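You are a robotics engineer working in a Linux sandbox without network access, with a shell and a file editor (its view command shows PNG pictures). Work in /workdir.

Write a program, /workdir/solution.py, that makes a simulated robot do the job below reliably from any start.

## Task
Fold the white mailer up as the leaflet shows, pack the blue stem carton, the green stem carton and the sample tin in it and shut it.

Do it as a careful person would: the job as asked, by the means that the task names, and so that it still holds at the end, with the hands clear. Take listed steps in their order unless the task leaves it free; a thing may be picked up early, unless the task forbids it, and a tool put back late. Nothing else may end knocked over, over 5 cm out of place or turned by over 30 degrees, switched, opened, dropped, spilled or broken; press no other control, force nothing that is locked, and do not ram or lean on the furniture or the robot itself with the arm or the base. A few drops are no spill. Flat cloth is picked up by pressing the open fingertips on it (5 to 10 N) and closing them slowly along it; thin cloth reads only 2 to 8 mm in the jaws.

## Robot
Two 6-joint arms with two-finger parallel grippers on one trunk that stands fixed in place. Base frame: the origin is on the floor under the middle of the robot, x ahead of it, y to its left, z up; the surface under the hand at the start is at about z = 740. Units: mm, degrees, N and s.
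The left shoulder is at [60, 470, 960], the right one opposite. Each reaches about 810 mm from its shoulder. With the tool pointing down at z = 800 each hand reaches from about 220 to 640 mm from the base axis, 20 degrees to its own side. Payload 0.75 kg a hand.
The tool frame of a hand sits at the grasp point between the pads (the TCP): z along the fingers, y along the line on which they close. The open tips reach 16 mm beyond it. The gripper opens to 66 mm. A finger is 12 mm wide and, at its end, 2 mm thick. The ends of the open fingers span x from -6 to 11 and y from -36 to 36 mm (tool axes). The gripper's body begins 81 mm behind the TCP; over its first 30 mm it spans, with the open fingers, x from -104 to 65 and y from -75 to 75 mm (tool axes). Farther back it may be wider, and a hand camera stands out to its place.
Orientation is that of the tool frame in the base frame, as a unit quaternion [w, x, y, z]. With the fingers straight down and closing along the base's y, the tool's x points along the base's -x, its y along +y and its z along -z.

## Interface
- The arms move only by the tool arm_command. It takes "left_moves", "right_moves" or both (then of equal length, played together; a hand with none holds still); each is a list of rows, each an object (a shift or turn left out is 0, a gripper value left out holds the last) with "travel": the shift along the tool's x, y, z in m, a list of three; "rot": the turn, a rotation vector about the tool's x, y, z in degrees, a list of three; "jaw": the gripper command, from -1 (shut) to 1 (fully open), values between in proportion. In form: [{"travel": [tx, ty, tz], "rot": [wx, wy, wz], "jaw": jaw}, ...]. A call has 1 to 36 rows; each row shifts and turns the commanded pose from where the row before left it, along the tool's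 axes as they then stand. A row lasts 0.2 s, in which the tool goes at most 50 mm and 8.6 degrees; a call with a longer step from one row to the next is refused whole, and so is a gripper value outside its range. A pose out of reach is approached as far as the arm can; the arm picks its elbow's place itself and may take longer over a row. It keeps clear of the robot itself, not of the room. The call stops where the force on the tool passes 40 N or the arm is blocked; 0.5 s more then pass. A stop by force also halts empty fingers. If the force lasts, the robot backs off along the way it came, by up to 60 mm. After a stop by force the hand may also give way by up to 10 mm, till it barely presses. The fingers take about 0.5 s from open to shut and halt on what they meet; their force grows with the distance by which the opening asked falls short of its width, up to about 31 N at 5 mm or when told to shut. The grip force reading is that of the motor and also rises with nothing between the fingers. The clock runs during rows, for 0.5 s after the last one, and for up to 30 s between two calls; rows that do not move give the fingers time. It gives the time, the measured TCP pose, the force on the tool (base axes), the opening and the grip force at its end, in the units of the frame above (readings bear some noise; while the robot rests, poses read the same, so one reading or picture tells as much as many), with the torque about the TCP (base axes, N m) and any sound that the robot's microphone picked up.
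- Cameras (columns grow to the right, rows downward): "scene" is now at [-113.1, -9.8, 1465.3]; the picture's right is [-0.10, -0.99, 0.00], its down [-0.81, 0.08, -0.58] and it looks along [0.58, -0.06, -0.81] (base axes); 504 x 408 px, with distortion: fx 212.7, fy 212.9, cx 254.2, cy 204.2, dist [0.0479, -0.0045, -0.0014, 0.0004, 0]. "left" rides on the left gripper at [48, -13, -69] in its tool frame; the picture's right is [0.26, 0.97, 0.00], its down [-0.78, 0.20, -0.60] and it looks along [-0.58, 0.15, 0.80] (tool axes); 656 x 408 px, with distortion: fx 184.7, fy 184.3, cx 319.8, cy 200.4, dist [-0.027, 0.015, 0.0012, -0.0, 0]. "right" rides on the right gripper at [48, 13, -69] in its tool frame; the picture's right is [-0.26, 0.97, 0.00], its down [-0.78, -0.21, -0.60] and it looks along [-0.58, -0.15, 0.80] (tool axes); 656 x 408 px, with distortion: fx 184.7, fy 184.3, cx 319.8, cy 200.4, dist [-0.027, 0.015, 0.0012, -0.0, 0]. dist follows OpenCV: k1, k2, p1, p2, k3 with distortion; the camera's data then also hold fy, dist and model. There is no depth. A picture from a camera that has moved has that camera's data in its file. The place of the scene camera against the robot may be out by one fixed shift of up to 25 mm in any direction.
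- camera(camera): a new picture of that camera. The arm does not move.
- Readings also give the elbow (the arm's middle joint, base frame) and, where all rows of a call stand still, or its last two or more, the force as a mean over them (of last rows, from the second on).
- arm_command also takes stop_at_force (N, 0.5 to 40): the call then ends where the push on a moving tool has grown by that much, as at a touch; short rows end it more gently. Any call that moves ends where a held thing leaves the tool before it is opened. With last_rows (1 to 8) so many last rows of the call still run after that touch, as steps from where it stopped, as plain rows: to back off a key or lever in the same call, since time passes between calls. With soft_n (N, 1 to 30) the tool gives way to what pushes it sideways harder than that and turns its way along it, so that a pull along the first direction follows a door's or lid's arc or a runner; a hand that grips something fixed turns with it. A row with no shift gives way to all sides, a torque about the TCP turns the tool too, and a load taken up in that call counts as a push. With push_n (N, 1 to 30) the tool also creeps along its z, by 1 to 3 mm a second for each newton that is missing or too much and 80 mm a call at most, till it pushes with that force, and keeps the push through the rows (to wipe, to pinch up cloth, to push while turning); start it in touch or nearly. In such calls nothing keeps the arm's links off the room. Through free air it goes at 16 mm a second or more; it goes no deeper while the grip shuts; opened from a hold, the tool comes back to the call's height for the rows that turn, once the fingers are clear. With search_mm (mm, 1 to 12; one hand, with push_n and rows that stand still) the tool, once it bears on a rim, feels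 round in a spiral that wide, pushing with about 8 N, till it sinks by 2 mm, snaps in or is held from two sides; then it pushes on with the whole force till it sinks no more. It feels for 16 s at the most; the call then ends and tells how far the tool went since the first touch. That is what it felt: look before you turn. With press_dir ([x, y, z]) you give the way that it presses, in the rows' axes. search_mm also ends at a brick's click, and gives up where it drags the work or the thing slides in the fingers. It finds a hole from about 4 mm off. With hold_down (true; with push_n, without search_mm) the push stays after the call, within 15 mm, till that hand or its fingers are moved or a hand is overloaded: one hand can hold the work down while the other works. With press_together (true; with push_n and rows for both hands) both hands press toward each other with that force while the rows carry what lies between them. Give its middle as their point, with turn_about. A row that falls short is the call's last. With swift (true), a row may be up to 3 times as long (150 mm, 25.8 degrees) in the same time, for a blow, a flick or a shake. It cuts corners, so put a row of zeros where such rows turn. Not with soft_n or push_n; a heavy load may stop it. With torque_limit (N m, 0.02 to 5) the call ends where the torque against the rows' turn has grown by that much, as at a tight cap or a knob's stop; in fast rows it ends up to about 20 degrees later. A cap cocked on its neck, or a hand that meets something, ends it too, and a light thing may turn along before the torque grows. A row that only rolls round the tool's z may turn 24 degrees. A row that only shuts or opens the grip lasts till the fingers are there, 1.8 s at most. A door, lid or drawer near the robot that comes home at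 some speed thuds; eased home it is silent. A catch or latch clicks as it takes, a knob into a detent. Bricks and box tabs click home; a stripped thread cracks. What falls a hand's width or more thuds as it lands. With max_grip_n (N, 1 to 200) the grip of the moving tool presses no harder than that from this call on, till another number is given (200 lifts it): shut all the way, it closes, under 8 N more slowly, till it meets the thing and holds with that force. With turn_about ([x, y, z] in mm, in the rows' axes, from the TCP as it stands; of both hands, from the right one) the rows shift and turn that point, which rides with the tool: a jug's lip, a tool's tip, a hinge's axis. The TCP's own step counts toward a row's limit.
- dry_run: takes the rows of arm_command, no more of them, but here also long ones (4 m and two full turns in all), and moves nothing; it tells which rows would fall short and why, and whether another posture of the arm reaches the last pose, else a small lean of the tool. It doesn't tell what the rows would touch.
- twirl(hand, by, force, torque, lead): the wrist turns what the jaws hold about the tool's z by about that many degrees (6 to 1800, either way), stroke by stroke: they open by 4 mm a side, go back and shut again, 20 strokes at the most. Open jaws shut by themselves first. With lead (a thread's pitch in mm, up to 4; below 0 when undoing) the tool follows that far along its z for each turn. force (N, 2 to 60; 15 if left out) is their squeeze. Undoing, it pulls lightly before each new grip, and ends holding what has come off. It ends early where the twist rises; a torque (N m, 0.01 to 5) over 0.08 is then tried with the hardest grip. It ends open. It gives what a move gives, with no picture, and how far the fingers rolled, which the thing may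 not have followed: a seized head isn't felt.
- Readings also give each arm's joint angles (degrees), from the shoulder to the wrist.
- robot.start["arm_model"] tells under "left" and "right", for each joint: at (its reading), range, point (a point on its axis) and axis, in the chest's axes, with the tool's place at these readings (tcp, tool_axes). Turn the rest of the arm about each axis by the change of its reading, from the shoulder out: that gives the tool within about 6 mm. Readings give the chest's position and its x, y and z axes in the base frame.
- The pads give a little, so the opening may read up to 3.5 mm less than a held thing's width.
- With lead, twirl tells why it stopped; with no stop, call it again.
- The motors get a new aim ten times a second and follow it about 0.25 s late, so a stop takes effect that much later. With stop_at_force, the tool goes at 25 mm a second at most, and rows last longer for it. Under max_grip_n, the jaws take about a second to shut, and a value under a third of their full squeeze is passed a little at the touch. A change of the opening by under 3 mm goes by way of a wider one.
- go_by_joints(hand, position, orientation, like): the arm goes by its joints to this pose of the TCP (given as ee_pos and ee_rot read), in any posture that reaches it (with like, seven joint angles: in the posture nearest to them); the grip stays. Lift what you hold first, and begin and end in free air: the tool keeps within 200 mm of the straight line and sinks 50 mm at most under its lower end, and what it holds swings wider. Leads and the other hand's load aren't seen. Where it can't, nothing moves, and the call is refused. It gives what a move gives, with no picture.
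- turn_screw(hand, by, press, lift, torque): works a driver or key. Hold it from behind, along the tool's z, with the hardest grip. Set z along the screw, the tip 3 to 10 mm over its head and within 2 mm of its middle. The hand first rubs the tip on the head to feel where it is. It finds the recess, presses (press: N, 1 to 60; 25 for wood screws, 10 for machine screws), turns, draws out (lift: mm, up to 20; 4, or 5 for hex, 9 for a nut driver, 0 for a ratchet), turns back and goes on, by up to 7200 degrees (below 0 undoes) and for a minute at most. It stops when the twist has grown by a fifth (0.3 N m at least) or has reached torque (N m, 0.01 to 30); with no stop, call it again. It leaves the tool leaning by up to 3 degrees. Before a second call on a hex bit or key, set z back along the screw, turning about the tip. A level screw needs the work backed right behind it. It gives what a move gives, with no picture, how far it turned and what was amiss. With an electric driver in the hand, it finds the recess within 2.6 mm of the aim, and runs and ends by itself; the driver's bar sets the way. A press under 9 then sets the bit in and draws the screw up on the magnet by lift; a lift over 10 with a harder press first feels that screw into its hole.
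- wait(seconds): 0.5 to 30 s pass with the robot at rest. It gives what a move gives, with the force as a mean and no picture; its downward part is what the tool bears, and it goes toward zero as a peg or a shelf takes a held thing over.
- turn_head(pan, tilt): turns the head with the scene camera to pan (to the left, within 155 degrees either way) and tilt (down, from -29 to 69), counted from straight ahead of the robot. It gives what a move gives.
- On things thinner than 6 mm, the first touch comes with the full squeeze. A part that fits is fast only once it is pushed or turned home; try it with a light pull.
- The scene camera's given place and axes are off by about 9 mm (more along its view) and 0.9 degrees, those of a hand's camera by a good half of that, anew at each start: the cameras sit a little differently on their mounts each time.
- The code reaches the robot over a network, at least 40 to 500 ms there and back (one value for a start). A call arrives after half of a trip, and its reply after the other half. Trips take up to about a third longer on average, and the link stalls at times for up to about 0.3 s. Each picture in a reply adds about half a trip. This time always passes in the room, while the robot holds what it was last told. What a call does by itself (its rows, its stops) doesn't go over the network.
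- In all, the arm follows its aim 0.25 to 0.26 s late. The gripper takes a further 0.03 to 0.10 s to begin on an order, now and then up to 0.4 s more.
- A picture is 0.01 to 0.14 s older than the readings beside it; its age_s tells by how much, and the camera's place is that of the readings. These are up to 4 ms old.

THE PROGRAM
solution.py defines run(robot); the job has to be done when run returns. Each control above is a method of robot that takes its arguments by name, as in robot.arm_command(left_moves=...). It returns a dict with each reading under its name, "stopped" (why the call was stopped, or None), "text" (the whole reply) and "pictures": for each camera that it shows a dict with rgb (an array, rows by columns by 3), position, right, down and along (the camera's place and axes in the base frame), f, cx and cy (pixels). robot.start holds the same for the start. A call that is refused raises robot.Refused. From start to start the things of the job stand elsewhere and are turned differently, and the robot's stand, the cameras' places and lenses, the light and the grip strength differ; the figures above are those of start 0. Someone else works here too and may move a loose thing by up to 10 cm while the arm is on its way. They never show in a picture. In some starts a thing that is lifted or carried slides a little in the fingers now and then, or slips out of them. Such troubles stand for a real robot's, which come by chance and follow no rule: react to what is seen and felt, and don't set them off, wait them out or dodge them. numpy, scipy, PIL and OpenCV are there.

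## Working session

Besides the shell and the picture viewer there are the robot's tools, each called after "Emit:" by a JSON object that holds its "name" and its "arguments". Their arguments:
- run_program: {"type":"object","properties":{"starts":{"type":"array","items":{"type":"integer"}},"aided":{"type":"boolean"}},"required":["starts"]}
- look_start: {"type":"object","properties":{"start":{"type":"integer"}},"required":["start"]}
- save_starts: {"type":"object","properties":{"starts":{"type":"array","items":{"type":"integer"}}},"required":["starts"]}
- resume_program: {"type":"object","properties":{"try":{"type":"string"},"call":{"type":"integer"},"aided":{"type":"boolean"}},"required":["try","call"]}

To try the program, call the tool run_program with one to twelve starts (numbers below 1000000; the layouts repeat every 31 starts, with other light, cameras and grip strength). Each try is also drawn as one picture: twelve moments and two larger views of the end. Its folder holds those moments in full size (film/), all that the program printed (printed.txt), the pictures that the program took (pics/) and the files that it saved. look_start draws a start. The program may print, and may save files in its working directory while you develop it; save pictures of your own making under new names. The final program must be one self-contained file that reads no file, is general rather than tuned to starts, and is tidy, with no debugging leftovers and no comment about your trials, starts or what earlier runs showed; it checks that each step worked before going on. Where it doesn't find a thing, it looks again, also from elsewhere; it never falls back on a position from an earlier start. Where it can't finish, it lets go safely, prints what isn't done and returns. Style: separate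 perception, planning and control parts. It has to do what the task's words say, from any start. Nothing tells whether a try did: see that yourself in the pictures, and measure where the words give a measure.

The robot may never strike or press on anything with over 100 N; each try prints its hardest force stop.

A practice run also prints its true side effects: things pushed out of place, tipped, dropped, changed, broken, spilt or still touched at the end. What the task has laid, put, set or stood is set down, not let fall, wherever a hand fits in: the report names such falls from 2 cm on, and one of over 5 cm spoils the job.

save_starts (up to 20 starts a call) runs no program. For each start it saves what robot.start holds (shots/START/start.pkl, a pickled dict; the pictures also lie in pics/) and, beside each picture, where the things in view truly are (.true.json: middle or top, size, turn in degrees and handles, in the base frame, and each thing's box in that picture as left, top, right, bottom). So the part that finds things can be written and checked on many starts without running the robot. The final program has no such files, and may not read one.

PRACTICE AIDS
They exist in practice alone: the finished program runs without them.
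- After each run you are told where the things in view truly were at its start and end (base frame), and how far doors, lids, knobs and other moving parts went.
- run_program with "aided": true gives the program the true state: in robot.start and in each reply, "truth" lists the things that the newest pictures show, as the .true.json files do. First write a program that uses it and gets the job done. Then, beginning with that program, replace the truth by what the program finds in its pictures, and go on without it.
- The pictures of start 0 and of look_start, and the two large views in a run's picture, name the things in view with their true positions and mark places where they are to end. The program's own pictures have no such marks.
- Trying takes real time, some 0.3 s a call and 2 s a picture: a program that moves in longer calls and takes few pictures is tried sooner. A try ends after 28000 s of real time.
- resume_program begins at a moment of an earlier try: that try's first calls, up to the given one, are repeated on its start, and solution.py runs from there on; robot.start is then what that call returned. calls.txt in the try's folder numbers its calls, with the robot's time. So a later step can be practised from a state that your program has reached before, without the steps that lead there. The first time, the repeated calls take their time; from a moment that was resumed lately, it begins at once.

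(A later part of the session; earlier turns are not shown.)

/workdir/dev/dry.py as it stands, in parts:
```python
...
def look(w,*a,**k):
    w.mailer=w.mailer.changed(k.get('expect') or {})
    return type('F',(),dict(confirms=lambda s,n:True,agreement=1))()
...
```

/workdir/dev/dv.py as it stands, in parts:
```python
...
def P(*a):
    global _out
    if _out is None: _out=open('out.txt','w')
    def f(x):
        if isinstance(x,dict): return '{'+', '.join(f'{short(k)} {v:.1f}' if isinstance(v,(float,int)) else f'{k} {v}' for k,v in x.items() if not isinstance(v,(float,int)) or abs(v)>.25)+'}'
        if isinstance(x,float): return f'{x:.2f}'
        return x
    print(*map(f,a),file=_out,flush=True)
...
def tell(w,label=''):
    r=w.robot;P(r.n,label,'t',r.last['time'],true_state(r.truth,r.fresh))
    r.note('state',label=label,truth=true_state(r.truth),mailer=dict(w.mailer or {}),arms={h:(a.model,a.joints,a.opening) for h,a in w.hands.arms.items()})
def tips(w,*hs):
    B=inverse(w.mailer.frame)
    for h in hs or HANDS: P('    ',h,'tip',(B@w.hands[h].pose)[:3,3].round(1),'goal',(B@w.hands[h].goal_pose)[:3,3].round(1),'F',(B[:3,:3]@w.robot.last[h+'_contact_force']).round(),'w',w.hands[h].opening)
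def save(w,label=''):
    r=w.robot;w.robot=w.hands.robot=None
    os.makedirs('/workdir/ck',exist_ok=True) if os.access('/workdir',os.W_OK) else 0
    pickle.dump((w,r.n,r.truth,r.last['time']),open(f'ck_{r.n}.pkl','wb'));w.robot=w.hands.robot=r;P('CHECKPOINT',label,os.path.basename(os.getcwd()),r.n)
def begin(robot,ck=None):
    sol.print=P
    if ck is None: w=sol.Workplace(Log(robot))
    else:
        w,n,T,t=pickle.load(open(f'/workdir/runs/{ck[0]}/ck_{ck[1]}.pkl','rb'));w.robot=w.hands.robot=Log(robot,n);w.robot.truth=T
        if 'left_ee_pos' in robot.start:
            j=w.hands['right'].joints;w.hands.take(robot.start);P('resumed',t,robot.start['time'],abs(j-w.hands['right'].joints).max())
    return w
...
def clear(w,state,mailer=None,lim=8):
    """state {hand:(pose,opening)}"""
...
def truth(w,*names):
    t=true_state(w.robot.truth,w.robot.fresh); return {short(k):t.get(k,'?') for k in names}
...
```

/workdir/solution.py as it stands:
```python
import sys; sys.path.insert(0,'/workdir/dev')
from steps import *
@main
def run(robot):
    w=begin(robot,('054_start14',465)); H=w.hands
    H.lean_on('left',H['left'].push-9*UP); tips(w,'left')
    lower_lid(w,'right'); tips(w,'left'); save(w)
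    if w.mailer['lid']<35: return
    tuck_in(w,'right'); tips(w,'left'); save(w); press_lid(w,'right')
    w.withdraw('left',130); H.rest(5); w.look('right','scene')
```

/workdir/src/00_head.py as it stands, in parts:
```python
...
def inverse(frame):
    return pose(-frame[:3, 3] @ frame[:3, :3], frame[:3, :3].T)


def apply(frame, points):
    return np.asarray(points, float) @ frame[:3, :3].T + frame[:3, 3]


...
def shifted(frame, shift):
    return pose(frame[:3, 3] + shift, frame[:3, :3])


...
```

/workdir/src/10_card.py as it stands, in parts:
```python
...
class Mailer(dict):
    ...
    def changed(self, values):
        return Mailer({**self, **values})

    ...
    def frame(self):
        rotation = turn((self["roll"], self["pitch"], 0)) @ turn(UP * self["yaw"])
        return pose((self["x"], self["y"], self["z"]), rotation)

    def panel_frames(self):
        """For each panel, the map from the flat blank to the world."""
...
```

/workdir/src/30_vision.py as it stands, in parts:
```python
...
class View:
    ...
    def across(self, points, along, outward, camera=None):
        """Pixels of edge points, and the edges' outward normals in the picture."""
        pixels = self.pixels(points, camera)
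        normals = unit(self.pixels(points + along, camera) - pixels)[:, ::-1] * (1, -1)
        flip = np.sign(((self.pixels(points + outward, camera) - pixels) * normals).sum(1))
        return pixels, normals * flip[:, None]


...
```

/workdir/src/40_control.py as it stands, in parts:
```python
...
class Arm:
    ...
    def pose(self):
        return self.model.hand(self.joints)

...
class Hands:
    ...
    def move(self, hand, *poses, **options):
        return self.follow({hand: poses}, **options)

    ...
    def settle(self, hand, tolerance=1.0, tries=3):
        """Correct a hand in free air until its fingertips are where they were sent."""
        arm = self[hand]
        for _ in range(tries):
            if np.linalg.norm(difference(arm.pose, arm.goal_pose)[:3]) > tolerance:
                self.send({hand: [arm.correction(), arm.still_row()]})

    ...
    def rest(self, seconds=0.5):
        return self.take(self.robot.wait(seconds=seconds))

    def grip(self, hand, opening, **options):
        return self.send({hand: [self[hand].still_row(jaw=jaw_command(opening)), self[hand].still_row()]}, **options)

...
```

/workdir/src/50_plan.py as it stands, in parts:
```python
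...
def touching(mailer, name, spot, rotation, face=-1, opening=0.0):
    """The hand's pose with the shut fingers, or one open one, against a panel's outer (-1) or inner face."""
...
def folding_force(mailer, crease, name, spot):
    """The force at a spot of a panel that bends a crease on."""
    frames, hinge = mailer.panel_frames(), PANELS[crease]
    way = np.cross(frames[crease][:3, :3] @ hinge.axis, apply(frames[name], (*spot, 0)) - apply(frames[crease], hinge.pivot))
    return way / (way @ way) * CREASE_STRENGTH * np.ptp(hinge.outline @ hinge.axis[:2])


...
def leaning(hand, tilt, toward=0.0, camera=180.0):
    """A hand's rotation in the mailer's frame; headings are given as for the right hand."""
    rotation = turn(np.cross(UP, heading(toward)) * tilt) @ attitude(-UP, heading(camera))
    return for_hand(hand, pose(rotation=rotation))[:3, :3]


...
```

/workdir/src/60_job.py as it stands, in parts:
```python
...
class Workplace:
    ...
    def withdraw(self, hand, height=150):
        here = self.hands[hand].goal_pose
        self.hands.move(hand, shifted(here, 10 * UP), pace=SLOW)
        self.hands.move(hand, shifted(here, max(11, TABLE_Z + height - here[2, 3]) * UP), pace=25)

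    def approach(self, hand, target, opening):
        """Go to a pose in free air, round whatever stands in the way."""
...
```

```bash
cd /workdir && cat src/20_arm.py src/30_vision.py
```

```text
# ======================================================================
# Models: the arms
# ======================================================================
# A hand's pose is that of its tool frame moved to the middle of the fingertips.

JOINT_AXES = np.array([UP, Y_AXIS, Y_AXIS, X_AXIS, Y_AXIS, X_AXIS])
LINKS = np.array([(0, 0, 0), (59.55, 0, 300), (200, 0, 0), (100, 0, 0), (69.74, 0, 0), (130, 0, 0)], float)
JOINT_RANGE = np.array([(-170, 170), (-100, 69), (-78, 86), (-170, 170), (-102, 123), (-172, 172)], float)
FLANGE_TO_TOOL = turn(Y_AXIS * 90)
TOOL_TO_TIP = pose((3.0, 0.0, 16.0))
FULL_OPENING = 66.0

FINGER_WEDGE = np.array([(x * half, y, z) for half, ys, z in ((4.9, (0, 1.5), 0), (18, (0, 22), -55))
                         for x in (-1, 1) for y in ys], float)
FINGER_ROOT = cuboid((-18, 26), (0, 29), (-97, -52))
HAND_BODY = [cuboid((-26, 32), (-75, 75), (-128, -97)), cuboid((-25, 25), (-30, 30), (-216, -128)),
             cuboid((-107, -25), (-24, 24), (-145, -97)), cuboid((35, 62), (-28, 28), (-112, -80))]


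def finger_blocks(opening):
    """Convex blocks of both fingers, in the hand's frame."""
    return [(block + (0, opening / 2, 0)) * (1, side, 1)
            for block in (FINGER_WEDGE, FINGER_ROOT) for side in (-1, 1)]


class ArmModel:
    """Kinematics of one arm, as its motors read it and as it truly is."""

    # Joint offsets, shift and lean of the base, link lengths, shift and turn of the camera.
    ERROR_SPREAD = np.array([1.5, 1.5, 1.5, 3, 1.5, 1.5, 3, 3, 3, .5, .5, 1, 1, 5, 5, 5, .5, .5, .5])

    def __init__(self, shoulder, camera_mount):
        self.shoulder = np.array(shoulder, float)
        self.camera_mount = camera_mount
        self.errors = np.zeros(len(self.ERROR_SPREAD))

    def chain(self, joints, errors=None):
        """The hand's pose, and a point on each joint's axis with the axis."""
        errors = self.errors if errors is None else errors
        point, rotation = self.shoulder + errors[6:9], turn((errors[9], errors[10], 0))
        stretch = (1, 1 + errors[11] / 306, 1 + errors[12] / 200, 1, 1, 1)
        points, axes = [], []
        for axis, link, angle, scale in zip(JOINT_AXES, LINKS, joints + errors[:6], stretch):
            points.append(point)
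            axes.append(rotation @ axis)
            rotation = rotation @ turn(axis * angle)
            point = point + rotation @ link * scale
        return pose(point, rotation @ FLANGE_TO_TOOL) @ TOOL_TO_TIP, np.array(points), np.array(axes)

    def hand(self, joints, errors=None):
        return self.chain(joints, errors)[0]

    def tool_as_read(self, joints):
        return self.hand(joints, 0 * self.errors) @ inverse(TOOL_TO_TIP)

    def mount(self, errors=None):
        return nudged(self.camera_mount, (self.errors if errors is None else errors)[13:])

    def camera(self, joints, errors=None):
        return self.hand(joints, errors) @ self.mount(errors)

    def jacobian(self, joints, errors=None):
        hand, points, axes = self.chain(joints, errors)
        return hand, np.r_[np.cross(axes, hand[:3, 3] - points).T * RAD, axes.T]

    def solve(self, target, joints, errors=None):
        """Joints near the given ones that put the hand at the target, or None."""
        for _ in range(40):
            hand, jacobian = self.jacobian(joints, errors)
            miss = difference(target, hand)
            if np.abs(miss).max() < 0.01:
                return joints
            step = np.linalg.solve(jacobian.T @ jacobian + 1e-4 * np.eye(6), jacobian.T @ miss)
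            joints = joints + step * min(1, 20 / np.abs(step).max())
        return None

    def posture(self, target):
        """The elbow-up joints for a hand pose, or None where it is out of reach."""
        flange = target[:3, :3] @ FLANGE_TO_TOOL.T
        wrist = (target @ inverse(TOOL_TO_TIP))[:3, 3] - flange @ LINKS[4:].sum(0) - self.shoulder
        upper, fore, span = np.linalg.norm(LINKS[1]), LINKS[2:4, 0].sum(), np.linalg.norm(wrist)
        if not 150 < span < upper + fore:
            return None
        rise = np.arcsin(wrist[2] / span)
        upper_rise = rise + np.arccos((upper ** 2 + span ** 2 - fore ** 2) / (2 * upper * span))
        fore_rise = rise - np.arccos((fore ** 2 + span ** 2 - upper ** 2) / (2 * fore * span))
        waist = np.arctan2(wrist[1], wrist[0]) / RAD
        shoulder = (np.arctan2(LINKS[1, 2], LINKS[1, 0]) - upper_rise) / RAD
        rest = (turn(UP * waist) @ turn(-Y_AXIS * fore_rise / RAD)).T @ flange
        wrist_joints = np.array([np.arctan2(rest[1, 0], -rest[2, 0]), np.arccos(np.clip(rest[0, 0], -1, 1)),
                                 np.arctan2(rest[0, 1], rest[0, 2])]) / RAD
        if abs(wrist_joints[0]) > 115:
            wrist_joints = wrapped(wrist_joints * (1, -1, 1) + (180, 0, 180))
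        joints = self.solve(target, np.r_[waist, shoulder, -fore_rise / RAD - shoulder, wrist_joints] - self.errors[:6])
        return joints if joints is not None and self.margin(joints) >= 0 else None

    @staticmethod
    def margin(joints):
        """How far the joints are from the ends of their ranges."""
        return min((joints - JOINT_RANGE[:, 0]).min(), (JOINT_RANGE[:, 1] - joints).min())

    def joint_path(self, route, shift, angle):
        """Postures along a route on which each joint turns evenly, in steps of at most this shift and angle."""
        path = [route[0]]
        for start, end in zip(route, route[1:]):
            poses = [self.hand(joints) for joints in np.linspace(start, end, 9)]
            steps = np.array(list(map(difference, poses[1:], poses))).reshape(-1, 2, 3)
            path += list(np.linspace(start, end, int(8 * (np.linalg.norm(steps, axis=2) / (shift, angle)).max()) + 2)[1:])
        return path

    def weight_torques(self, joints):
        """Torque (N m) of the arm's own weight about each joint."""
        hand, points, axes = self.chain(joints)
        masses = [(1, 0.8, 0.3 * points[1] + 0.7 * points[2]), (2, 0.8, (points[2] + points[3]) / 2),
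                  (3, 0.32, (points[3] + points[4]) / 2), (4, 0.41, (points[4] + 2 * points[5]) / 3),
                  (5, 0.7, apply(hand, (-21, 0, -108)))]
        torques = np.zeros(6)
        for joint, mass, centre in masses:
            moments = np.cross(centre - points[:joint + 1], -UP * mass * 0.00981)
            torques[:joint + 1] += (moments * axes[:joint + 1]).sum(1)
        return torques

    def blocks(self, joints, opening):
        """Convex blocks of the fingers, the hand and the arm, in the world."""
        hand, points, _ = self.chain(joints)
        ball = 40 * np.r_[np.eye(3), -np.eye(3), unit(cuboid((-1, 1), (-1, 1), (-1, 1)))]
        limbs = [np.r_[points[2] + ball, points[4] + ball], np.r_[points[1] + 1.8 * ball, points[2] + 1.8 * ball]]
        return [apply(hand, block) for block in finger_blocks(opening) + HAND_BODY] + limbs
# ======================================================================
# Perception: pictures, and the mailer's edges in them
# ======================================================================

EDGE_SPACING = 3.5


def reported_camera(picture):
    left, _, right = np.linalg.svd(np.c_[picture["right"], picture["down"], picture["along"]])
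    return pose(picture["position"], left @ right)


def slopes_of(image, blur):
    """The image's gradient, with strong edges levelled off."""
    slopes = np.array([gaussian_filter(image, blur, order=order) for order in ((0, 1), (1, 0))]) * blur
    return slopes / (np.hypot(*slopes) + 0.04)


class View:
    """A picture with its camera's place and a mask of what the robot hides."""

    def __init__(self, picture, camera, spread):
        self.rgb = np.asarray(picture["rgb"])
        self.shade = np.log(gaussian_filter(self.rgb.mean(2), 0.6) + 40)
        self.focal = np.array([picture["f"], picture.get("fy", picture["f"])])
        self.centre = np.array([picture["cx"], picture["cy"]])
        self.distortion = np.array(picture.get("dist", np.zeros(5)), float)
        self.camera, self.reported = camera, reported_camera(picture)
        self.spread = np.repeat(spread, 3).astype(float)
        self.robot_depth = np.full(self.shade.shape, np.inf, np.float32)
        self.filtered = {}

    def slopes(self, blur):
        if ("slopes", blur) not in self.filtered:
            self.filtered["slopes", blur] = slopes_of(self.shade, blur)
        return self.filtered["slopes", blur]

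    def brownness(self, blur):
        """From 0 to 1: how much browner than its surroundings each pixel is."""
        if ("brown", blur) not in self.filtered:
            red, _, blue = np.moveaxis(self.rgb + 15.0, 2, 0)
            tint = gaussian_filter(np.log(red / blue), 0.8 * blur)
            around = cv2.medianBlur(np.clip(tint * 200 + 100, 0, 255).astype(np.uint8), 31) / 200 - 0.5
            self.filtered["brown", blur] = np.clip((tint - around - 0.02) / 0.2, 0, 1)
        return self.filtered["brown", blur]

    def with_shade(self, shade):
        other = copy.copy(self)
        other.shade, other.filtered = shade, {}
        return other

    def pixels(self, points, camera=None):
        local = apply(inverse(self.camera if camera is None else camera), points)
        depth = np.maximum(local[..., 2], np.hypot(local[..., 0], local[..., 1]) / 2.6 + 1e-6)
        x, y = local[..., 0] / depth, local[..., 1] / depth
        k1, k2, p1, p2, k3 = self.distortion
        r2 = x * x + y * y
        radial = 1 + r2 * (k1 + r2 * (k2 + r2 * k3))
        return np.stack([x * radial + 2 * p1 * x * y + p2 * (r2 + 2 * x * x),
                         y * radial + 2 * p2 * x * y + p1 * (r2 + 2 * y * y)], -1) * self.focal + self.centre

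    def hide(self, blocks, margin=3):
        """Note convex blocks of the robot that may stand in front of things."""
        share = np.linspace(0, 1, 9)[:, None, None, None]
        for block in blocks:
            points = (share * block[:, None] + (1 - share) * block[None]).reshape(-1, 3)
            local = apply(inverse(self.camera), points)
            ahead = local[:, 2] > 1
            if ahead.sum() < 3:
                continue
            hull = cv2.convexHull(np.round(self.pixels(points[ahead])).astype(np.int32))
            cover = cv2.fillConvexPoly(np.zeros(self.shade.shape, np.uint8), hull, 1)
            cover = cv2.polylines(cover, [hull], True, 1, 2 * margin) > 0
            self.robot_depth[cover] = np.minimum(self.robot_depth[cover], np.linalg.norm(local[ahead], axis=1).min())

    def shows(self, points, camera=None):
        """Which points lie in the picture and not behind the robot."""
        camera = self.camera if camera is None else camera
        column, row = np.moveaxis(np.round(self.pixels(points, camera)).astype(int), -1, 0)
        height, width = self.shade.shape
        inside = (column > 2) & (column < width - 3) & (row > 2) & (row < height - 3)
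        depth = self.robot_depth[row.clip(0, height - 1), column.clip(0, width - 1)]
        return inside & (np.linalg.norm(points - camera[:3, 3], axis=-1) < depth)

    def across(self, points, along, outward, camera=None):
        """Pixels of edge points, and the edges' outward normals in the picture."""
        pixels = self.pixels(points, camera)
        normals = unit(self.pixels(points + along, camera) - pixels)[:, ::-1] * (1, -1)
        flip = np.sign(((self.pixels(points + outward, camera) - pixels) * normals).sum(1))
        return pixels, normals * flip[:, None]


def sample(image, pixels):
    return map_coordinates(image, [pixels[..., 1], pixels[..., 0]], order=1, mode="nearest")


def outline_samples(outline, spacing):
    """Points along a closed anticlockwise outline, with their tangents and outward normals."""
    points, tangents = [], []
    for start, end in zip(outline, np.roll(outline, -1, 0)):
        count = max(1, round(np.linalg.norm(end - start) / spacing))
        points += [start + (end - start) * (index + 0.5) / count for index in range(count)]
        tangents += [unit(end - start)] * count
    points, tangents = (np.pad(np.array(part), ((0, 0), (0, 1))) for part in (points, tangents))
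    return points, tangents, np.cross(tangents, UP)


class CardEdges:
    """Sample points on the cut edges and creases of all panels."""

    def __init__(self):
        parts, names = [], list(PANELS)
        for index, (name, panel) in enumerate(PANELS.items()):
            for outline in [panel.outline] + (SLOTS if name == "floor" else []):
                points, along, outward = outline_samples(outline, EDGE_SPACING)
                neighbour = np.full(len(points), -1)
                for key, other in PANELS.items():
                    if key == panel.parent or other.parent == name:
                        neighbour[other.outside_by(points + 0.5 * outward) < 0] = names.index(key)
                parts.append((points, along, outward, neighbour, np.full(len(points), index)))
        self.points, self.along, self.outward, self.neighbour, self.panel = map(np.concatenate, zip(*parts))
        self.moved_by = np.zeros((len(PANELS), len(CREASES)), bool)
        for index, name in enumerate(PANELS):
            while name != "floor":
                self.moved_by[index, CREASES.index(name)] = True
                name = PANELS[name].parent

    def panels_moved_by(self, creases):
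        return self.moved_by[:, [CREASES.index(name) for name in creases]].any(1)


EDGES = CardEdges()
ALL_PANELS = np.ones(len(PANELS), bool)


def card_on_rays(frames, panels, eye, points, own_panels=()):
    """Which points have one of the given panels in front of them, and which have one behind them."""
    before, behind = np.zeros((2, len(points)), bool)
    for index, (name, frame) in enumerate(frames.items()):
        if panels[index]:
            start, ends = apply(inverse(frame), eye), apply(inverse(frame), points)
            share = start[2] / (start[2] - ends[:, 2] + 1e-9)
            hit = PANELS[name].outside_by(start + (ends - start) * share[:, None]) < np.where(share < 1, 1.0, -1.0)
            hit &= (share > 0) & np.all([own != index for own in own_panels], 0)
            before |= hit & (share < 1)
            behind |= hit & (share >= 1)
    return before, behind


class Contours:
    """The edge samples of some panels that a camera should see.

    A cut edge shows as a dark brown band, so the picture grows darker from
    the panel's face onto the band, and from any card behind onto it too.
    """

    def __init__(self, frames, view, camera, panels=ALL_PANELS):
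        eye, stack = camera[:3, 3], np.array(list(frames.values()))
        own = stack[EDGES.panel]
        along, outward, middle = (np.einsum("nij,nj->ni", own[:, :3, :3], part)
                                  for part in (EDGES.along, EDGES.outward, EDGES.points))
        middle = middle + own[:, :3, 3]
        sight = unit(eye - middle)
        face = own[:, :3, 2] * np.sign(dot(sight, own[:, :3, 2]))[:, None]
        cut = EDGES.neighbour < 0
        corner = ~cut & (dot(sight, own[:, :3, 2]) < 0) & (dot(sight, stack[EDGES.neighbour, :3, 2]) > 0)
        band = cut * dot(sight, outward) * 2 * HALF_THICK * view.focal[0] / np.linalg.norm(eye - middle, axis=1)
        near = np.flatnonzero(panels[EDGES.panel] & ((cut | corner) & (dot(sight, face) > 0.12) | (band > 1.5)))
        index = np.r_[near, np.flatnonzero(panels[EDGES.panel] & (band > 1.5) & (middle[:, 2] > TABLE_Z + 8))]
        side = np.where(np.arange(len(index)) < len(near), 1, -1)[:, None]
        bulge = np.where(corner[:, None], unit(face + outward - sight * dot(sight, face + outward)[:, None]), face)
        points = middle[index] + side * HALF_THICK * bulge[index]
        outward = side * (outward - face * (band > 0)[:, None])[index]
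        hidden, on_card = card_on_rays(frames, panels, eye, points, (EDGES.panel[index], EDGES.neighbour[index]))
        from_face = (side[:, 0] > 0) & (dot(sight, face) > 0.12)[index]
        darker = np.where(from_face, (band[index] > 0.7) | ~on_card & (face[index, 2] > 0.8), on_card)
        keep = ~hidden & view.shows(points, camera)
        self.view, self.camera = view, camera
        self.panel, self.points, self.darker = EDGES.panel[index[keep]], points[keep], darker[keep]
        self.pixels, self.normals = view.across(self.points, along[index[keep]], outward[keep], camera)
        lengths = np.linalg.norm(view.pixels(self.points + along[index[keep]] * EDGE_SPACING, camera) - self.pixels, axis=1)
        self.weights = np.clip(lengths / 3, 0, 1) * np.where(darker | ~on_card, 1, 0.4)[keep]
        self.bands = middle[index[keep & (side[:, 0] < 0)]]

    def support(self, blur, motions=np.eye(4)[None]):
        """How well the picture bears the contours out, after each of some rigid motions."""
        def moved(points):
            return self.view.pixels(points @ motions[:, :3, :3].transpose(0, 2, 1) + motions[:, None, :3, 3], self.camera)

        slopes = np.stack([sample(slope, moved(self.points)) for slope in self.view.slopes(blur)], -1)
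        drop, skew = -dot(slopes, self.normals), np.abs(dot(slopes, self.normals[:, ::-1] * (1, -1)))
        evidence = np.where(self.darker, np.maximum(drop, -0.1) - 0.3 * skew, np.abs(drop) - skew) - 0.2
        return evidence @ self.weights + (sample(self.view.brownness(blur), moved(self.bands)) - 0.25).sum(1)


def find_steps(view, pixels, normals, reach, darker=True):
    """Along each normal, the offset and strength of the best step in brightness."""
    pitch = 0.25 if reach < 5 else 0.5
    offsets = np.arange(-reach - 1, reach + 1.01, pitch)
    profiles = np.exp(sample(view.shade, pixels[:, None] + normals[:, None] * offsets[:, None]))
    slopes = -gaussian_filter1d(profiles, 0.5 / pitch, axis=1, order=1, mode="nearest") / pitch
    slopes = np.where(np.reshape(darker, (-1, 1)), slopes, np.abs(slopes)) / profiles.max(1, keepdims=True)
    peaks = np.zeros_like(slopes)
    peaks[:, 1:-1] = slopes[:, 1:-1] * (slopes[:, 1:-1] >= np.maximum(slopes[:, :-2], slopes[:, 2:]))
    best = (np.sqrt(peaks.clip(0, 0.12)) * np.exp(-0.4 * (offsets / reach) ** 2)).argmax(1)
    return offsets[best], peaks[np.arange(len(best)), best]


def pull_on_points(view, camera, points, normals):
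    """How far each pixel moves along its normal when its point moves along x, y and z."""
    pixels = view.pixels(points, camera)
    return np.stack([dot(view.pixels(points + 0.1 * axis, camera) - pixels, normals) * 10 for axis in np.eye(3)], 1)


class Fit:
    """The mailer's model, and the cameras' places, drawn onto the edges in some views."""

    def __init__(self, views, guess, spread, reaches=(10, 7, 5, 3, 2, 2), panels=ALL_PANELS):
        self.views, self.mailer, self.panels = views, Mailer(guess), panels
        self.camera_steps = np.zeros((len(views), 6))
        self.guess = np.array([guess[name] for name in FREEDOMS])
        spreads = [[spread.get(name, 1e-3) for name in FREEDOMS]] + [view.spread for view in views]
        self.prior = np.concatenate(spreads) ** -2.0
        for reach in reaches:
            self.improve(reach)

    @property
    def cameras(self):
        return [nudged(view.camera, step) for view, step in zip(self.views, self.camera_steps)]

    def improve(self, reach):
        count = len(FREEDOMS)
        values = np.array([self.mailer[name] for name in FREEDOMS])
        self.information = np.diag(self.prior)
        gradient = -self.prior * np.r_[values - self.guess, self.camera_steps.ravel()]
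        frames = self.mailer.panel_frames()
        pivots = np.array([apply(frames[name], PANELS[name].pivot) for name in CREASES])
        axes = np.array([frames[name][:3, :3] @ PANELS[name].axis for name in CREASES])
        self.expected, self.found = np.zeros((2, len(PANELS)))
        for number, (view, camera) in enumerate(zip(self.views, self.cameras)):
            seen = Contours(frames, view, camera, self.panels)
            if len(seen.points) == 0:
                continue
            offsets, strength = find_steps(view, seen.pixels, seen.normals, reach, seen.darker)
            pull = pull_on_points(view, camera, seen.points, seen.normals)
            rows = np.zeros((len(pull), len(self.prior)))
            rows[:, :6] = np.c_[pull, np.cross(seen.points - frames["floor"][:3, 3], pull)]
            swing = np.einsum("nkj,nj->nk", np.cross(axes, seen.points[:, None] - pivots), pull)
            rows[:, 6:count] = swing * EDGES.moved_by[seen.panel]
            rows[:, 3:count] *= RAD
            first = count + 6 * number
            rows[:, first:first + 6] = -np.c_[pull, np.cross(seen.points - camera[:3, 3], pull) * RAD]
            scale = max(0.5, reach / 3)
            weights = seen.weights * np.clip(strength / 0.05, 0, 1) / (1 + (offsets / scale) ** 2) ** 2 / (2 * scale) ** 2
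            self.information += rows.T @ (rows * weights[:, None])
            gradient += rows.T @ (weights * offsets)
            self.expected += np.bincount(seen.panel, seen.weights, len(PANELS))
            self.found += np.bincount(seen.panel, seen.weights * (strength > 0.02) * (np.abs(offsets) < 1.3), len(PANELS))
        step = np.linalg.solve(self.information, gradient)
        self.mailer = Mailer(zip(FREEDOMS, values + step[:count]))
        self.camera_steps += step[count:].reshape(-1, 6)

    @property
    def agreement(self):
        """The share of the edges in view that lie where the model has them."""
        return self.found.sum() / max(self.expected.sum(), 1)

    def confirms(self, name):
        """Whether the edges that a crease moves were seen where the model has them."""
        moved = EDGES.panels_moved_by([name])
        return self.found[moved].sum() > max(8, 0.6 * self.expected[moved].sum())


def refit_mailer(views, guess, ranges, stray=8.0):
    """Find the mailer again after it may have strayed; some creases may stand anywhere in a range."""
    def spreads(mailer):
        creases = {name: 3.0 if abs(mailer[name]) > 3 or name in ranges else 1.0 for name in CREASES}
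        return {**creases, "x": 3.0, "y": 3.0, "yaw": 1.5}

    unknown = [name for name in CREASES if name in ranges]
    known = ~EDGES.panels_moved_by(unknown)
    steps = cuboid(*[np.linspace(-1, 1, 9)] * 3) * (stray, stray, stray * 0.6)
    places = [guess.changed({"x": guess["x"] + x, "y": guess["y"] + y, "yaw": guess["yaw"] + yaw}) for x, y, yaw in steps]
    motions = np.array([place.frame for place in places]) @ inverse(guess.frame)
    support = sum(Contours(guess.panel_frames(), view, view.camera, known).support(2.0, motions) for view in views)
    fit = Fit(views, places[np.argmax(support)], spreads(guess), (5, 3, 2), known)
    mailer = fit.mailer
    while unknown:
        name = unknown.pop(0)
        known = ~EDGES.panels_moved_by(unknown)
        angles = np.arange(*ranges[name], 1.5)
        states = [mailer.changed({name: angle}) for angle in angles]
        support = [sum(Contours(frames, view, camera, known).support(1.3)[0] for view, camera in zip(views, fit.cameras))
                   for frames in map(Mailer.panel_frames, states)]
        mailer = states[np.argmax(support - np.abs(angles - guess[name]) / 20)]
    return Fit(views, mailer, spreads(mailer), (4, 3, 2, 2))


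def find_flat_blank(view):
    """Search the whole table for the outline of the flat blank."""
    cell, half = 4.0, 75
    xs, ys = np.arange(-100, 950, cell), np.arange(-800, 650, cell)
    grid = np.stack([*np.meshgrid(xs, ys), np.full((len(ys), len(xs)), TABLE_Z)], -1)
    slopes = (slopes_of(sample(view.shade, view.pixels(grid)), 1.5) * view.shows(grid)).astype(np.float32)
    beside = EDGES.points + 5 * EDGES.outward
    free = np.all([panel.outside_by(beside) > 0 for panel in PANELS.values()], 0)
    found = []
    for yaw in np.arange(-180, 180, 3.0):
        cells = np.round(EDGES.points[free] @ turn(UP * yaw).T / cell).astype(int) + half
        pattern = np.zeros((2, 2 * half + 1, 2 * half + 1), np.float32)
        pattern[:, cells[:, 1], cells[:, 0]] = -(EDGES.outward[free] @ turn(UP * yaw).T)[:, :2].T
        score = sum(cv2.matchTemplate(slope, part, cv2.TM_CCORR) for slope, part in zip(slopes, pattern))
        row, column = np.unravel_index(score.argmax(), score.shape)
        found.append((score.max() / np.hypot(*pattern).sum(), xs[column + half], ys[row + half], yaw))
    _, x, y, yaw = max(found)
    return Fit([view], Mailer({"x": x, "y": y, "yaw": yaw}), {"x": 50, "y": 50, "yaw": 10}, (5, 4, 3, 2, 2))


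def locate_camera(view, mailer):
    """Find where a hand's camera truly is from the flat blank that it sees."""
    seen = Contours(mailer.panel_frames(), view, view.camera)
    points, normals = seen.points, seen.normals
    slopes = view.slopes(2.5) * np.isinf(view.robot_depth)
    angles = np.arange(-2.5 * view.spread[3], 2.51 * view.spread[3], 1.25)

    def score(step):
        pixels = view.pixels(points[::2], nudged(view.camera, step))
        return -sum(sample(slope, pixels) @ normal for slope, normal in zip(slopes, normals[::2].T))

    view.camera = nudged(view.camera, max((np.r_[0, 0, 0, view.camera[:3, :3] @ lean]
                                           for lean in cuboid(angles, angles, (-6, -3, 0, 3, 6))), key=score))
    view.spread = np.repeat((20.0, 5.0), 3)
    return Fit([view], mailer, {}, (14, 10, 8, 6, 4, 3, 2, 2))


def locate_fingers(views, mount, opening):
    """Find a camera's place on its hand from the outline of the open fingertips."""
    near, far = np.array([4.85, 0, 0]), np.array([-4.85, 0, 0])
    edges = [(near, near + (7.2, 11.9, -30), (1, 1, 0.5)), (far, far + (-10.7, 2.8, -30), (-1, -1, 0)),
             (near, far, (0, -1, 1))]
    samples = [((start + (end - start) * share + (0, opening / 2, 0)) * (1, side, 1),
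                unit(end - start) * (1, side, 1), np.multiply(outward, (1, side, 1)))
               for start, end, outward in edges for side in (-1, 1) for share in np.linspace(0.15, 0.85, 10)]
    points, along, outward = map(np.array, zip(*samples))
    view = views[0].with_shade(np.percentile([other.shade for other in views], 80, axis=0))
    slopes = view.slopes(2.0)
    _, normals = view.across(points, along, -outward, mount)
    shifts = cuboid(*[np.arange(-15, 15.1, 1.0)] * 3)
    pixels = view.pixels(points - shifts[:, None], mount)
    scores = -sum(sample(slope, pixels) @ normal for slope, normal in zip(slopes, normals.T))
    step = np.r_[shifts[scores.argmax()], 0, 0, 0]
    prior = np.repeat((20.0, 1.0), 3) ** -2
    for reach in (4, 3, 2, 2):
        camera = nudged(mount, step)
        pixels, normals = view.across(points, along, -outward, camera)
        offsets, strength = find_steps(view, pixels, normals, reach)
        pull = pull_on_points(view, camera, points, normals)
        rows = -np.c_[pull, np.cross(points - camera[:3, 3], pull) * RAD]
        weights = np.clip(strength / 0.05, 0, 1) / (1 + offsets ** 2) ** 2
        information = rows.T @ (rows * weights[:, None]) + np.diag(prior)
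        step += np.linalg.solve(information, rows.T @ (weights * offsets) - prior * step)
    return nudged(mount, step), information, weights.mean()


class Calibration:
    """Learns both arms' errors from where their cameras were found to be."""

    def __init__(self, models, mailer):
        self.models, self.mailer, self.first_guess = models, mailer, mailer
        self.sightings, self.mounts = [], {}

    @staticmethod
    def weight(information, floor):
        covariance = np.linalg.inv(information) + np.diag(np.repeat(floor, 3) ** 2)
        return np.linalg.cholesky(np.linalg.inv(covariance)).T

    def add_sighting(self, hand, joints, fit):
        on_blank = inverse(fit.mailer.frame) @ fit.cameras[0]
        self.sightings.append((hand, joints, on_blank, self.weight(fit.information[-6:, -6:], (0.3, 0.08))))

    def add_mount(self, hand, mount, information):
        self.mounts[hand] = mount, self.weight(information, (0.1, 0.02))

    def unpack(self, values):
        place = {name: self.first_guess[name] + value for name, value in zip(("x", "y", "yaw"), values)}
        return self.first_guess.changed(place), dict(zip(HANDS, values[3:].reshape(2, -1)))

    def misfit(self, values):
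        mailer, errors = self.unpack(values)
        frame = mailer.frame
        parts = [values[:3] / (20, 20, 3)] + [errors[hand] / ArmModel.ERROR_SPREAD for hand in HANDS]
        parts += [weight @ difference(self.models[hand].mount(errors[hand]), mount)
                  for hand, (mount, weight) in self.mounts.items()]
        parts += [weight @ difference(self.models[hand].camera(joints, errors[hand]), frame @ on_blank)
                  for hand, joints, on_blank, weight in self.sightings]
        return np.concatenate(parts)

    def solve(self):
        """Update the arms' models and the blank's place; give each sighting's misfit."""
        place = [self.mailer[name] - self.first_guess[name] for name in ("x", "y", "yaw")]
        values = np.concatenate([place] + [self.models[hand].errors for hand in HANDS])
        for tolerance in (np.inf, 6, 3):
            misfit = self.misfit(values)
            rows = np.array([self.misfit(values + 0.01 * axis) - misfit for axis in np.eye(len(values))]).T * 100
            weights = 1 / np.sqrt(1 + (misfit / tolerance) ** 2)
            values -= np.linalg.lstsq(rows * weights[:, None], misfit * weights, rcond=None)[0]
        self.mailer, errors = self.unpack(values)
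        for hand in HANDS:
            self.models[hand].errors = errors[hand]
        return np.sqrt((self.misfit(values)[-6 * len(self.sightings):].reshape(-1, 6) ** 2).mean(1))
```

```bash
cd /workdir && cat runs/055_start14/out.txt; ls runs/055_start14 runs/055_start14/film; cat dev/dry.py dev/where.py dev/mont.py
```

```text
resumed 1051.20 1051.40 0.04
     left tip [-85.5  -0.6  64.9] goal [-84.3  -0.5  64.7] F [ 5.  9. 22.] w 0.00
r.f--lid -0; r.f--tuck 1; r.f+-lid 0; r.f+-tuck 1; r.r--lid 2| r.f--lid -0; r.f+-lid 0| r.f--lid 0; r.f+-lid 0|
10 {lid 11.0, back 91.2, Lwing 88.5, Rwing 87.6, tuck 76.9, yaw -92.0, tilt 1.0}
20 {lid 19.8, back 91.2, Lwing 88.5, Rwing 87.6, tuck 76.9, yaw -92.0, tilt 1.0}
30 {lid 30.0, back 91.2, Lwing 88.5, Rwing 87.6, tuck 76.8, yaw -92.0}
39 {lid 39.2, back 91.2, Lwing 88.5, Rwing 87.8, tuck 76.8, yaw -92.0}
49 {lid 49.4, back 91.2, Lwing 88.5, Rwing 88.1, tuck 76.7, yaw -92.0}
59 {lid 59.6, back ?, Lwing 88.5, Rwing 88.4, tuck 76.6, yaw -92.0}
68 {lid 69.5, back ?, Lwing 88.6, Rwing 88.6, tuck 76.6, yaw -92.0}
78 {lid 78.9, back ?, Lwing 88.8, Rwing 88.8, tuck 76.4, yaw -92.0}
483 look 0.96 @406,-6,-91.7 err 1,4,0 lid 46
     left tip [-85.9  -2.1  64.8] goal [-83.9  -0.5  64.7] F [ 1.  3. 22.] w 0.00
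CHECKPOINT  055_start14 483
46 78 {lid 46.9, tuck 76.4, front 90.9, back 91.2, yaw -92.0} 
46 88 {lid 47.6, tuck 84.4, front 90.9, back 91.2, yaw -92.0} 
50 104 {lid 51.4, tuck 103.2, front 90.9, back 91.2, yaw -92.0} 
52 114 {lid 46.3, tuck 115.0, front 90.9, back 91.2, yaw -92.0} 
58 114 {lid 45.9, tuck 117.8, front 90.9, back 91.2, yaw -92.0} 
63 112 {lid 46.3, tuck 115.5, front 90.9, back 91.2, yaw -92.0} 
67 109 {lid 51.2, tuck 112.2, front 90.9, back 91.2, yaw -92.0} r.f--tuck 0; r.f+-tuck 0; l.cam-r.rail 17
498 look 0.71 @406,-6,-91.0 err 1,3,1 lid 80?(TRUE 37) tuck 106?(TRUE 74)
     left tip [-86.   -2.3  64.7] goal [-84.1  -0.   64.7] F [ 0.  2. 22.] w 0.00
CHECKPOINT  055_start14 498
502 tuck/lid/back 96 76 ? e[0,-12,-3] | 92 85 ? e[1,-15,-7] @ 412.00 -9.00 -88.00 0
     right tip [  1.2 -54.2  52.1] goal [  0.  -39.2  58.8] F [ 1. -6. 17.] w 0.00
{lid 84.6, tuck 92.1, front 90.9, back ?, Lwing 88.8, Rwing 88.8}
508 look 0.70 @413,-5,-86.9 err 1,4,1 back 91?(TRUE 83) lid 106?(TRUE 72) tuck 90?(TRUE 97)
513 look 0.69 @412,-5,-86.4 err 1,3,1 back 88?(TRUE 83) lid 106?(TRUE 72) tuck 90?(TRUE 97)
runs/055_start14:
calls.txt
ck_483.pkl
ck_498.pkl
film
film.png
log.pkl
out.txt
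pics
printed.txt
solution.py

runs/055_start14/film:
00_1026s.png
01_1051s.png
02_1051s.png
03_1085s.png
04_1085s.png
05_1107s.png
06_1107s.png
07_1125s.png
08_1125s.png
09_1134s.png
10_1134s.png
11_1134s.png
"""kinematic dry run of solution.py"""
import sys,os; sys.path.insert(0,'/workdir/dev'); os.makedirs('/tmp/dry',exist_ok=True); os.chdir('/tmp/dry')
import dv; from dv import *
def send(self,rows,**o):
    self.robot.n+=(len(next(iter(rows.values())))+35)//36
    for h,r in rows.items():
        self[h].joints=self[h].goal.copy()
        for x,_ in r:
            if 'jaw' in x: self[h].opening=(x['jaw']+1)*33
    return True
sol.Hands.send=send; sol.Hands.rest=lambda s,t=0:None; sol.Workplace.view=lambda *a,**k:None
def look(w,*a,**k):
    w.mailer=w.mailer.changed(k.get('expect') or {})
    return type('F',(),dict(confirms=lambda s,n:True,agreement=1))()
sol.Workplace.look=look; sol.Workplace.trace=lambda w,h,p,n,**o:w.hands.move(h,*p,**o)
import steps; steps.st=steps.tips=steps.save=dv.tips=dv.save=dv.tell=lambda *a:None
class R: start={}; Refused=Exception
g={}; exec(compile(open('/workdir/solution.py').read(),'solution.py','exec'),g); g['run'](R)
dv.P('dry end'); print(open('out.txt').read())
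"""where.py RUN hand a b names...: tip in the true mailer frame per call"""
from dv import *
run,h,a,b=sys.argv[1:5]; L=load(glob.glob(f'/workdir/runs/{run}*/log.pkl')[0]); off=np.array([-.6,3.5,.6]) if 'OFF' not in os.environ else np.array(eval(os.environ['OFF']))
m=[k['arms'][h][0] for n,k,r in L if n=='note' and k['name']=='view'][-1]; last=None
for n,k,r in L:
    if n not in('note','start'): last=(n,k,r)
    elif n=='note' and k['name']=='servo' and int(a)<=k['n']<=int(b) and last:
        t=k['truth']; B=inverse(Mailer({'x':t['x']+off[0],'y':t['y']+off[1],'yaw':t['yaw']+off[2]}).frame); g,aim,_,j,push,op=k['d'][h]
        print(k['n'],''.join(x[0] for x in last[1] if x.endswith('moves')) or last[0][:4],'tip',(B@m.hand(j))[:3,3].round(1),'goal',(B@m.hand(g))[:3,3].round(),'F',(B[:3,:3]@last[2][h+'_contact_force']).round(),op,'@',t['x'],t['y'],t['yaw'],t['tilt'],*[t.get(x) for x in sys.argv[5:]])
import sys,glob,os
from PIL import Image,ImageDraw
def mont(files,cols=2,scale=1.0,out='/workdir/pics/m.png',gamma=1.0):
    ims=[]
    for f in files:
        im=Image.open(f).convert('RGB')
        if f.endswith('left.png') or f.endswith('right.png'): im=im.rotate(180)
        if gamma!=1: im=im.point(lambda v:255*(v/255)**gamma)
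        im=im.resize((int(im.width*scale),int(im.height*scale)),Image.LANCZOS)
        ImageDraw.Draw(im).text((3,3),os.path.basename(f),fill=(255,255,0)); ims.append(im)
    w=max(i.width for i in ims);h=max(i.height for i in ims)
    W=Image.new('RGB',(w*min(cols,len(ims)),h*((len(ims)+cols-1)//cols)))
    for i,im in enumerate(ims): W.paste(im,((i%cols)*w,(i//cols)*h))
    W.save(out)
if __name__=='__main__':
    mont(sys.argv[4:],int(sys.argv[1]),float(sys.argv[2]),gamma=float(sys.argv[3]))
```

```bash
cd /workdir && cat >> dev/steps.py <<'EOF'
def straddling(M,h,l,t,d,tilt,x=18):
    fr={k:inverse(M.frame)@f for k,f in M.changed({'lid':l,'tuck':t}).panel_frames().items()}
    R=leaning(h,tilt,-90,180); across=R[:,1]*np.sign(R[1,1])
    B=apply(fr['tuck'],(x*SIDE[h],222.3+d,-1.5)); n=fr['lid'][:3,2]
    u=(apply(fr['lid'],(0,200,-1.5))-B)@n/(across@n)
    return M.frame@pose(B+across*u/2,R),u
def shut(w,h):
    H=w.hands; M=w.mailer; l,t=M['lid'],M['tuck']
    T,u=straddling(M,h,l,t,34,12); P('u',u)
    T0=shifted(T,-70*T[:3,2]); w.approach(h,T0,66); H.move(h,shifted(T,-3*T[:3,2])); H.settle(h)
    for l_,t_,d,tilt in ((50,95,34,14),(51,108,34,16),(52,118,34,18),(58,116,33,20),(63,113,30,22),(68,109,25,22)):
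        T,u=straddling(M,h,l_,t_,d,tilt); m=M.changed({'lid':l_,'tuck':t_})
        F=folding_force(m,'tuck','tuck',(0,222.3+d))*.7+folding_force(m,'lid','lid',(0,175))*np.clip((l_-50)/20,0,1)
        H.move(h,T,pace=2.5,push=F,opening=[u]); P(l_,t_,round(u),H[h].opening,truth(w,'lid','tuck','front','back','yaw','tilt'),clear(w,{h:(T,u)},m,4)[:90] if l_==68 else '')
    save(w)
    for l_,s,tilt in ((72,190,18),(80,203,14),(86,205,10),(90,205,10),(93,205,10)):
        m=M.changed({'lid':l_}); T=touching(m,'lid',(18*SIDE[h],s),leaning(h,tilt,-90,180),opening=50)
        H.move(h,T,pace=2.5,push=-UP*np.interp(l_,(70,86,93),(4,6,12)),opening=[50]); P(l_,truth(w,'lid','tuck','front','back','yaw','tilt')); tips(w,h)
    H.rest(5); w.withdraw(h,150); H.grip(h,66); w.mailer['tuck']=90; w.look(h,'scene',expect={'lid':75},within=20)
EOF
cat > solution.py <<'EOF'
import sys; sys.path.insert(0,'/workdir/dev')
from steps import *
@main
def run(robot):
    w=begin(robot,('055_start14',483)); H=w.hands
    shut(w,'right'); tips(w,'left')
    w.withdraw('left',130); H.rest(10); w.look('right','scene'); tell(w)
EOF
python3 dev/dry.py | tail -20
```

```text
u 42.46
50 95 45 47.79 {lid ?, tuck ?, front ?, back ?, yaw -92.0} 
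51 108 43 46.22 {lid ?, tuck ?, front ?, back ?, yaw -92.0} 
52 118 40 43.08 {lid ?, tuck ?, front ?, back ?, yaw -92.0} 
58 116 42 42.73 {lid ?, tuck ?, front ?, back ?, yaw -92.0} 
63 113 41 42.07 {lid ?, tuck ?, front ?, back ?, yaw -92.0} 
68 109 38 40.87 {lid ?, tuck ?, front ?, back ?, yaw -92.0} r.f--tuck 0; r.f+-lid 0; l.rail-r.cam 18
72 {lid ?, tuck ?, front ?, back ?, yaw -92.0}
80 {lid ?, tuck ?, front ?, back ?, yaw -92.0}
86 {lid ?, tuck ?, front ?, back ?, yaw -92.0}
90 {lid ?, tuck ?, front ?, back ?, yaw -92.0}
93 {lid ?, tuck ?, front ?, back ?, yaw -92.0}
EXC KeyError('time') ['dv.py:156', 'solution.py:7', 'dv.py:49']
dry end
```

Emit:
{"name": "resume_program", "arguments": {"try": "055_start14", "call": 483, "aided": true}}

```text
start 14: the program ran to its end; ended at 1137 s after 27 calls; force stops 0; side effects: none; picture: runs/056_start14/film.png
truly, at the start (base frame, mm): white mailer middle [390.0, -103.0, 741.0], turned -97.0 degrees; blue stem carton middle [433.0, 169.0, 749.0], turned 9.0 degrees; white mailer inside top [394.0, -104.0, 743.0], turned -97.0 degrees; green stem carton middle [411.0, -459.0, 749.0], turned -29.0 degrees; sample tin middle [474.0, -349.0, 748.0], turned -98.0 degrees; white mailer right inner wall middle [365.0, -291.0, 741.0], turned to 0.0 degrees (shut 90.0, open 0.0); white mailer right wall top middle [370.0, -257.0, 741.0], turned to 0.0 degrees (shut 90.0, open 0.0); white mailer right outer wall middle [374.0, -222.0, 741.0], turned to -0.0 degrees (shut 90.0, open 0.0); white mailer right front ear middle [292.0, -200.0, 741.0], turned to -0.0 degrees (shut 90.0, open 0.0); white mailer right back ear middle [459.0, -222.0, 741.0], turned to 0.0 degrees (shut 90.0, open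 0.0); white mailer left front ear middle [321.0, 16.0, 741.0], turned to -0.0 degrees (shut 90.0, open 0.0); white mailer right lid wing middle [545.0, -225.0, 741.0], turned to 0.0 degrees (shut 90.0, open 0.0); white mailer left outer wall middle [405.0, 16.0, 741.0], turned to -0.0 degrees (shut 90.0, open 0.0); white mailer left wall top middle [410.0, 50.0, 741.0], turned to 0.0 degrees (shut 90.0, open 0.0); white mailer front wall middle [305.0, -92.0, 741.0], turned to 0.0 degrees (shut 90.0, open 0.0); white mailer back wall middle [475.0, -114.0, 741.0], turned to -0.0 degrees (shut 90.0, open 0.0)
truly, at the end (base frame, mm): white mailer middle [404.0, -9.0, 741.0], turned -92.0 degrees; blue stem carton middle [558.0, 166.0, 749.0], turned 0.0 degrees; white mailer inside top [408.0, -9.0, 743.0], turned -92.0 degrees; green stem carton middle [411.0, -459.0, 749.0], turned -29.0 degrees; sample tin middle [474.0, -349.0, 748.0], turned -98.0 degrees; white mailer left wall top middle [407.0, 77.0, 805.0], turned to 81.1 degrees (shut 90.0, open 0.0); white mailer left lid wing middle [408.0, 69.0, 779.0], turned to 89.1 degrees (shut 90.0, open 0.0); white mailer left inner wall middle [407.0, 73.0, 775.0], turned to 98.1 degrees (shut 90.0, open 0.0); white mailer left outer wall middle [407.0, 80.0, 773.0], turned to 89.6 degrees (shut 90.0, open 0.0); white mailer left front ear middle [377.0, 78.0, 772.0], turned to 89.5 degrees (shut 90.0, open 0.0); white mailer lid middle [405.0, -9.0, 802.0], turned to 91.5 degrees (shut 90.0, open 0.0); white mailer right wall top middle [402.0, -94.0, 805.0], turned to 81.5 degrees (shut 90.0, open 0.0); white mailer front wall middle [350.0, -7.0, 773.0], turned to 89.1 degrees (shut 90.0, open 0.0); white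 mailer tuck flap middle [353.0, -7.0, 772.0], turned to 88.1 degrees (shut 90.0, open 0.0); white mailer back wall middle [458.0, -10.0, 773.0], turned to 90.9 degrees (shut 90.0, open 0.0); white mailer right front ear middle [371.0, -93.0, 772.0], turned to 89.5 degrees (shut 90.0, open 0.0)
truly, parts that move: white mailer right inner wall turns from 90 (shut) to 0 (open) degrees: 0 at the start, 0 to 97.8 on the way, 97.7 at the end; white mailer right wall top turns from 90 (shut) to 0 (open) degrees: 0 at the start, 0 to 81.5 on the way, 81.5 at the end; white mailer right outer wall turns from 90 (shut) to 0 (open) degrees: -0 at the start, -0 to -0 on the way, -0 at the end; white mailer right front ear turns from 90 (shut) to 0 (open) degrees: -0 at the start, -0 to 89.5 on the way, 89.5 at the end; white mailer right back ear turns from 90 (shut) to 0 (open) degrees: 0 at the start, 0 to 0 on the way, 0 at the end; white mailer left front ear turns from 90 (shut) to 0 (open) degrees: -0 at the start, -0 to 89.5 on the way, 89.5 at the end; white mailer right lid wing turns from 90 (shut) to 0 (open) degrees: 0 at the start, 0 to 89.1 on the way, 89.1 at the end; white mailer left outer wall turns from 90 (shut) to 0 (open) degrees: -0 at the start, -0 to 89.8 on the way, 89.6 at the end
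```

```bash
cd /workdir && ./o
```

```text
== /workdir/runs/056_start14
resumed 1084.60 1084.90 0.01
u 42.46
50 95 45 48.20 {lid 49.5, tuck 96.2, front 90.9, back ?, yaw -92.0} 
51 108 43 43.80 {lid 51.4, tuck 110.7, front 90.9, back ?, yaw -92.0} 
52 118 40 42.40 {lid 52.8, tuck 118.7, front 90.9, back ?, yaw -92.0} 
58 116 42 42.80 {lid 57.7, tuck 118.8, front 90.9, back ?, yaw -92.0} 
63 113 41 42.60 {lid 59.1, tuck 117.2, front 90.9, back ?, yaw -92.0} 
68 109 38 42.00 {lid 63.1, tuck 114.7, front 90.9, back ?, yaw -92.0} r.f--tuck 0; r.f+-lid 0; l.rail-r.cam 18
CHECKPOINT  056_start14 494
72 {lid 76.7, tuck 101.1, front 90.9, back ?, yaw -92.0}
     right tip [ 22.1 -42.9  72.3] goal [ 18.  -42.1  76.5] F [14. -6.  3.] w 48.80
80 {lid 84.9, tuck 94.4, front 89.4, back ?, yaw -92.0}
     right tip [ 22.8 -58.3  64.7] goal [ 18.  -57.7  70. ] F [4. 1. 5.] w 48.80
86 {lid 91.3, tuck 88.3, front 89.1, back ?, yaw -92.0}
     right tip [ 22.  -63.   56.7] goal [ 18.  -61.   62.8] F [ 9. -5.  4.] w 48.40
90 {lid 91.4, tuck 88.2, front 89.1, back ?, yaw -92.0}
     right tip [ 21.8 -62.6  56.2] goal [ 18.  -61.1  56.7] F [ 3. -3. 17.] w 48.00
93 {lid 91.5, tuck 88.1, front 89.1, back ?, yaw -92.0}
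     right tip [ 21.6 -62.4  55.9] goal [ 18.  -60.8  52.1] F [-3.  1. 25.] w 48.00
505 look 0.94 @404,-6,-91.3 err -1,3,1 lid 92
     left tip [-86.5  -0.6  64.6] goal [-84.4   1.8  64.7] F [-0.  2. 22.] w 0.00
510 look 0.93 @405,-5,-91.3 err 1,4,1
510  t 1136.20 {x 404.0, y -9.0, yaw -92.0, front 89.1, back 90.9, lid 91.5, tuck 88.1, Lfe 89.5, Lwing 89.1, Louter 89.6, Ltop 81.1, Linner 98.1, Rfe 89.5, Rtop 81.5}
19:42:21
```

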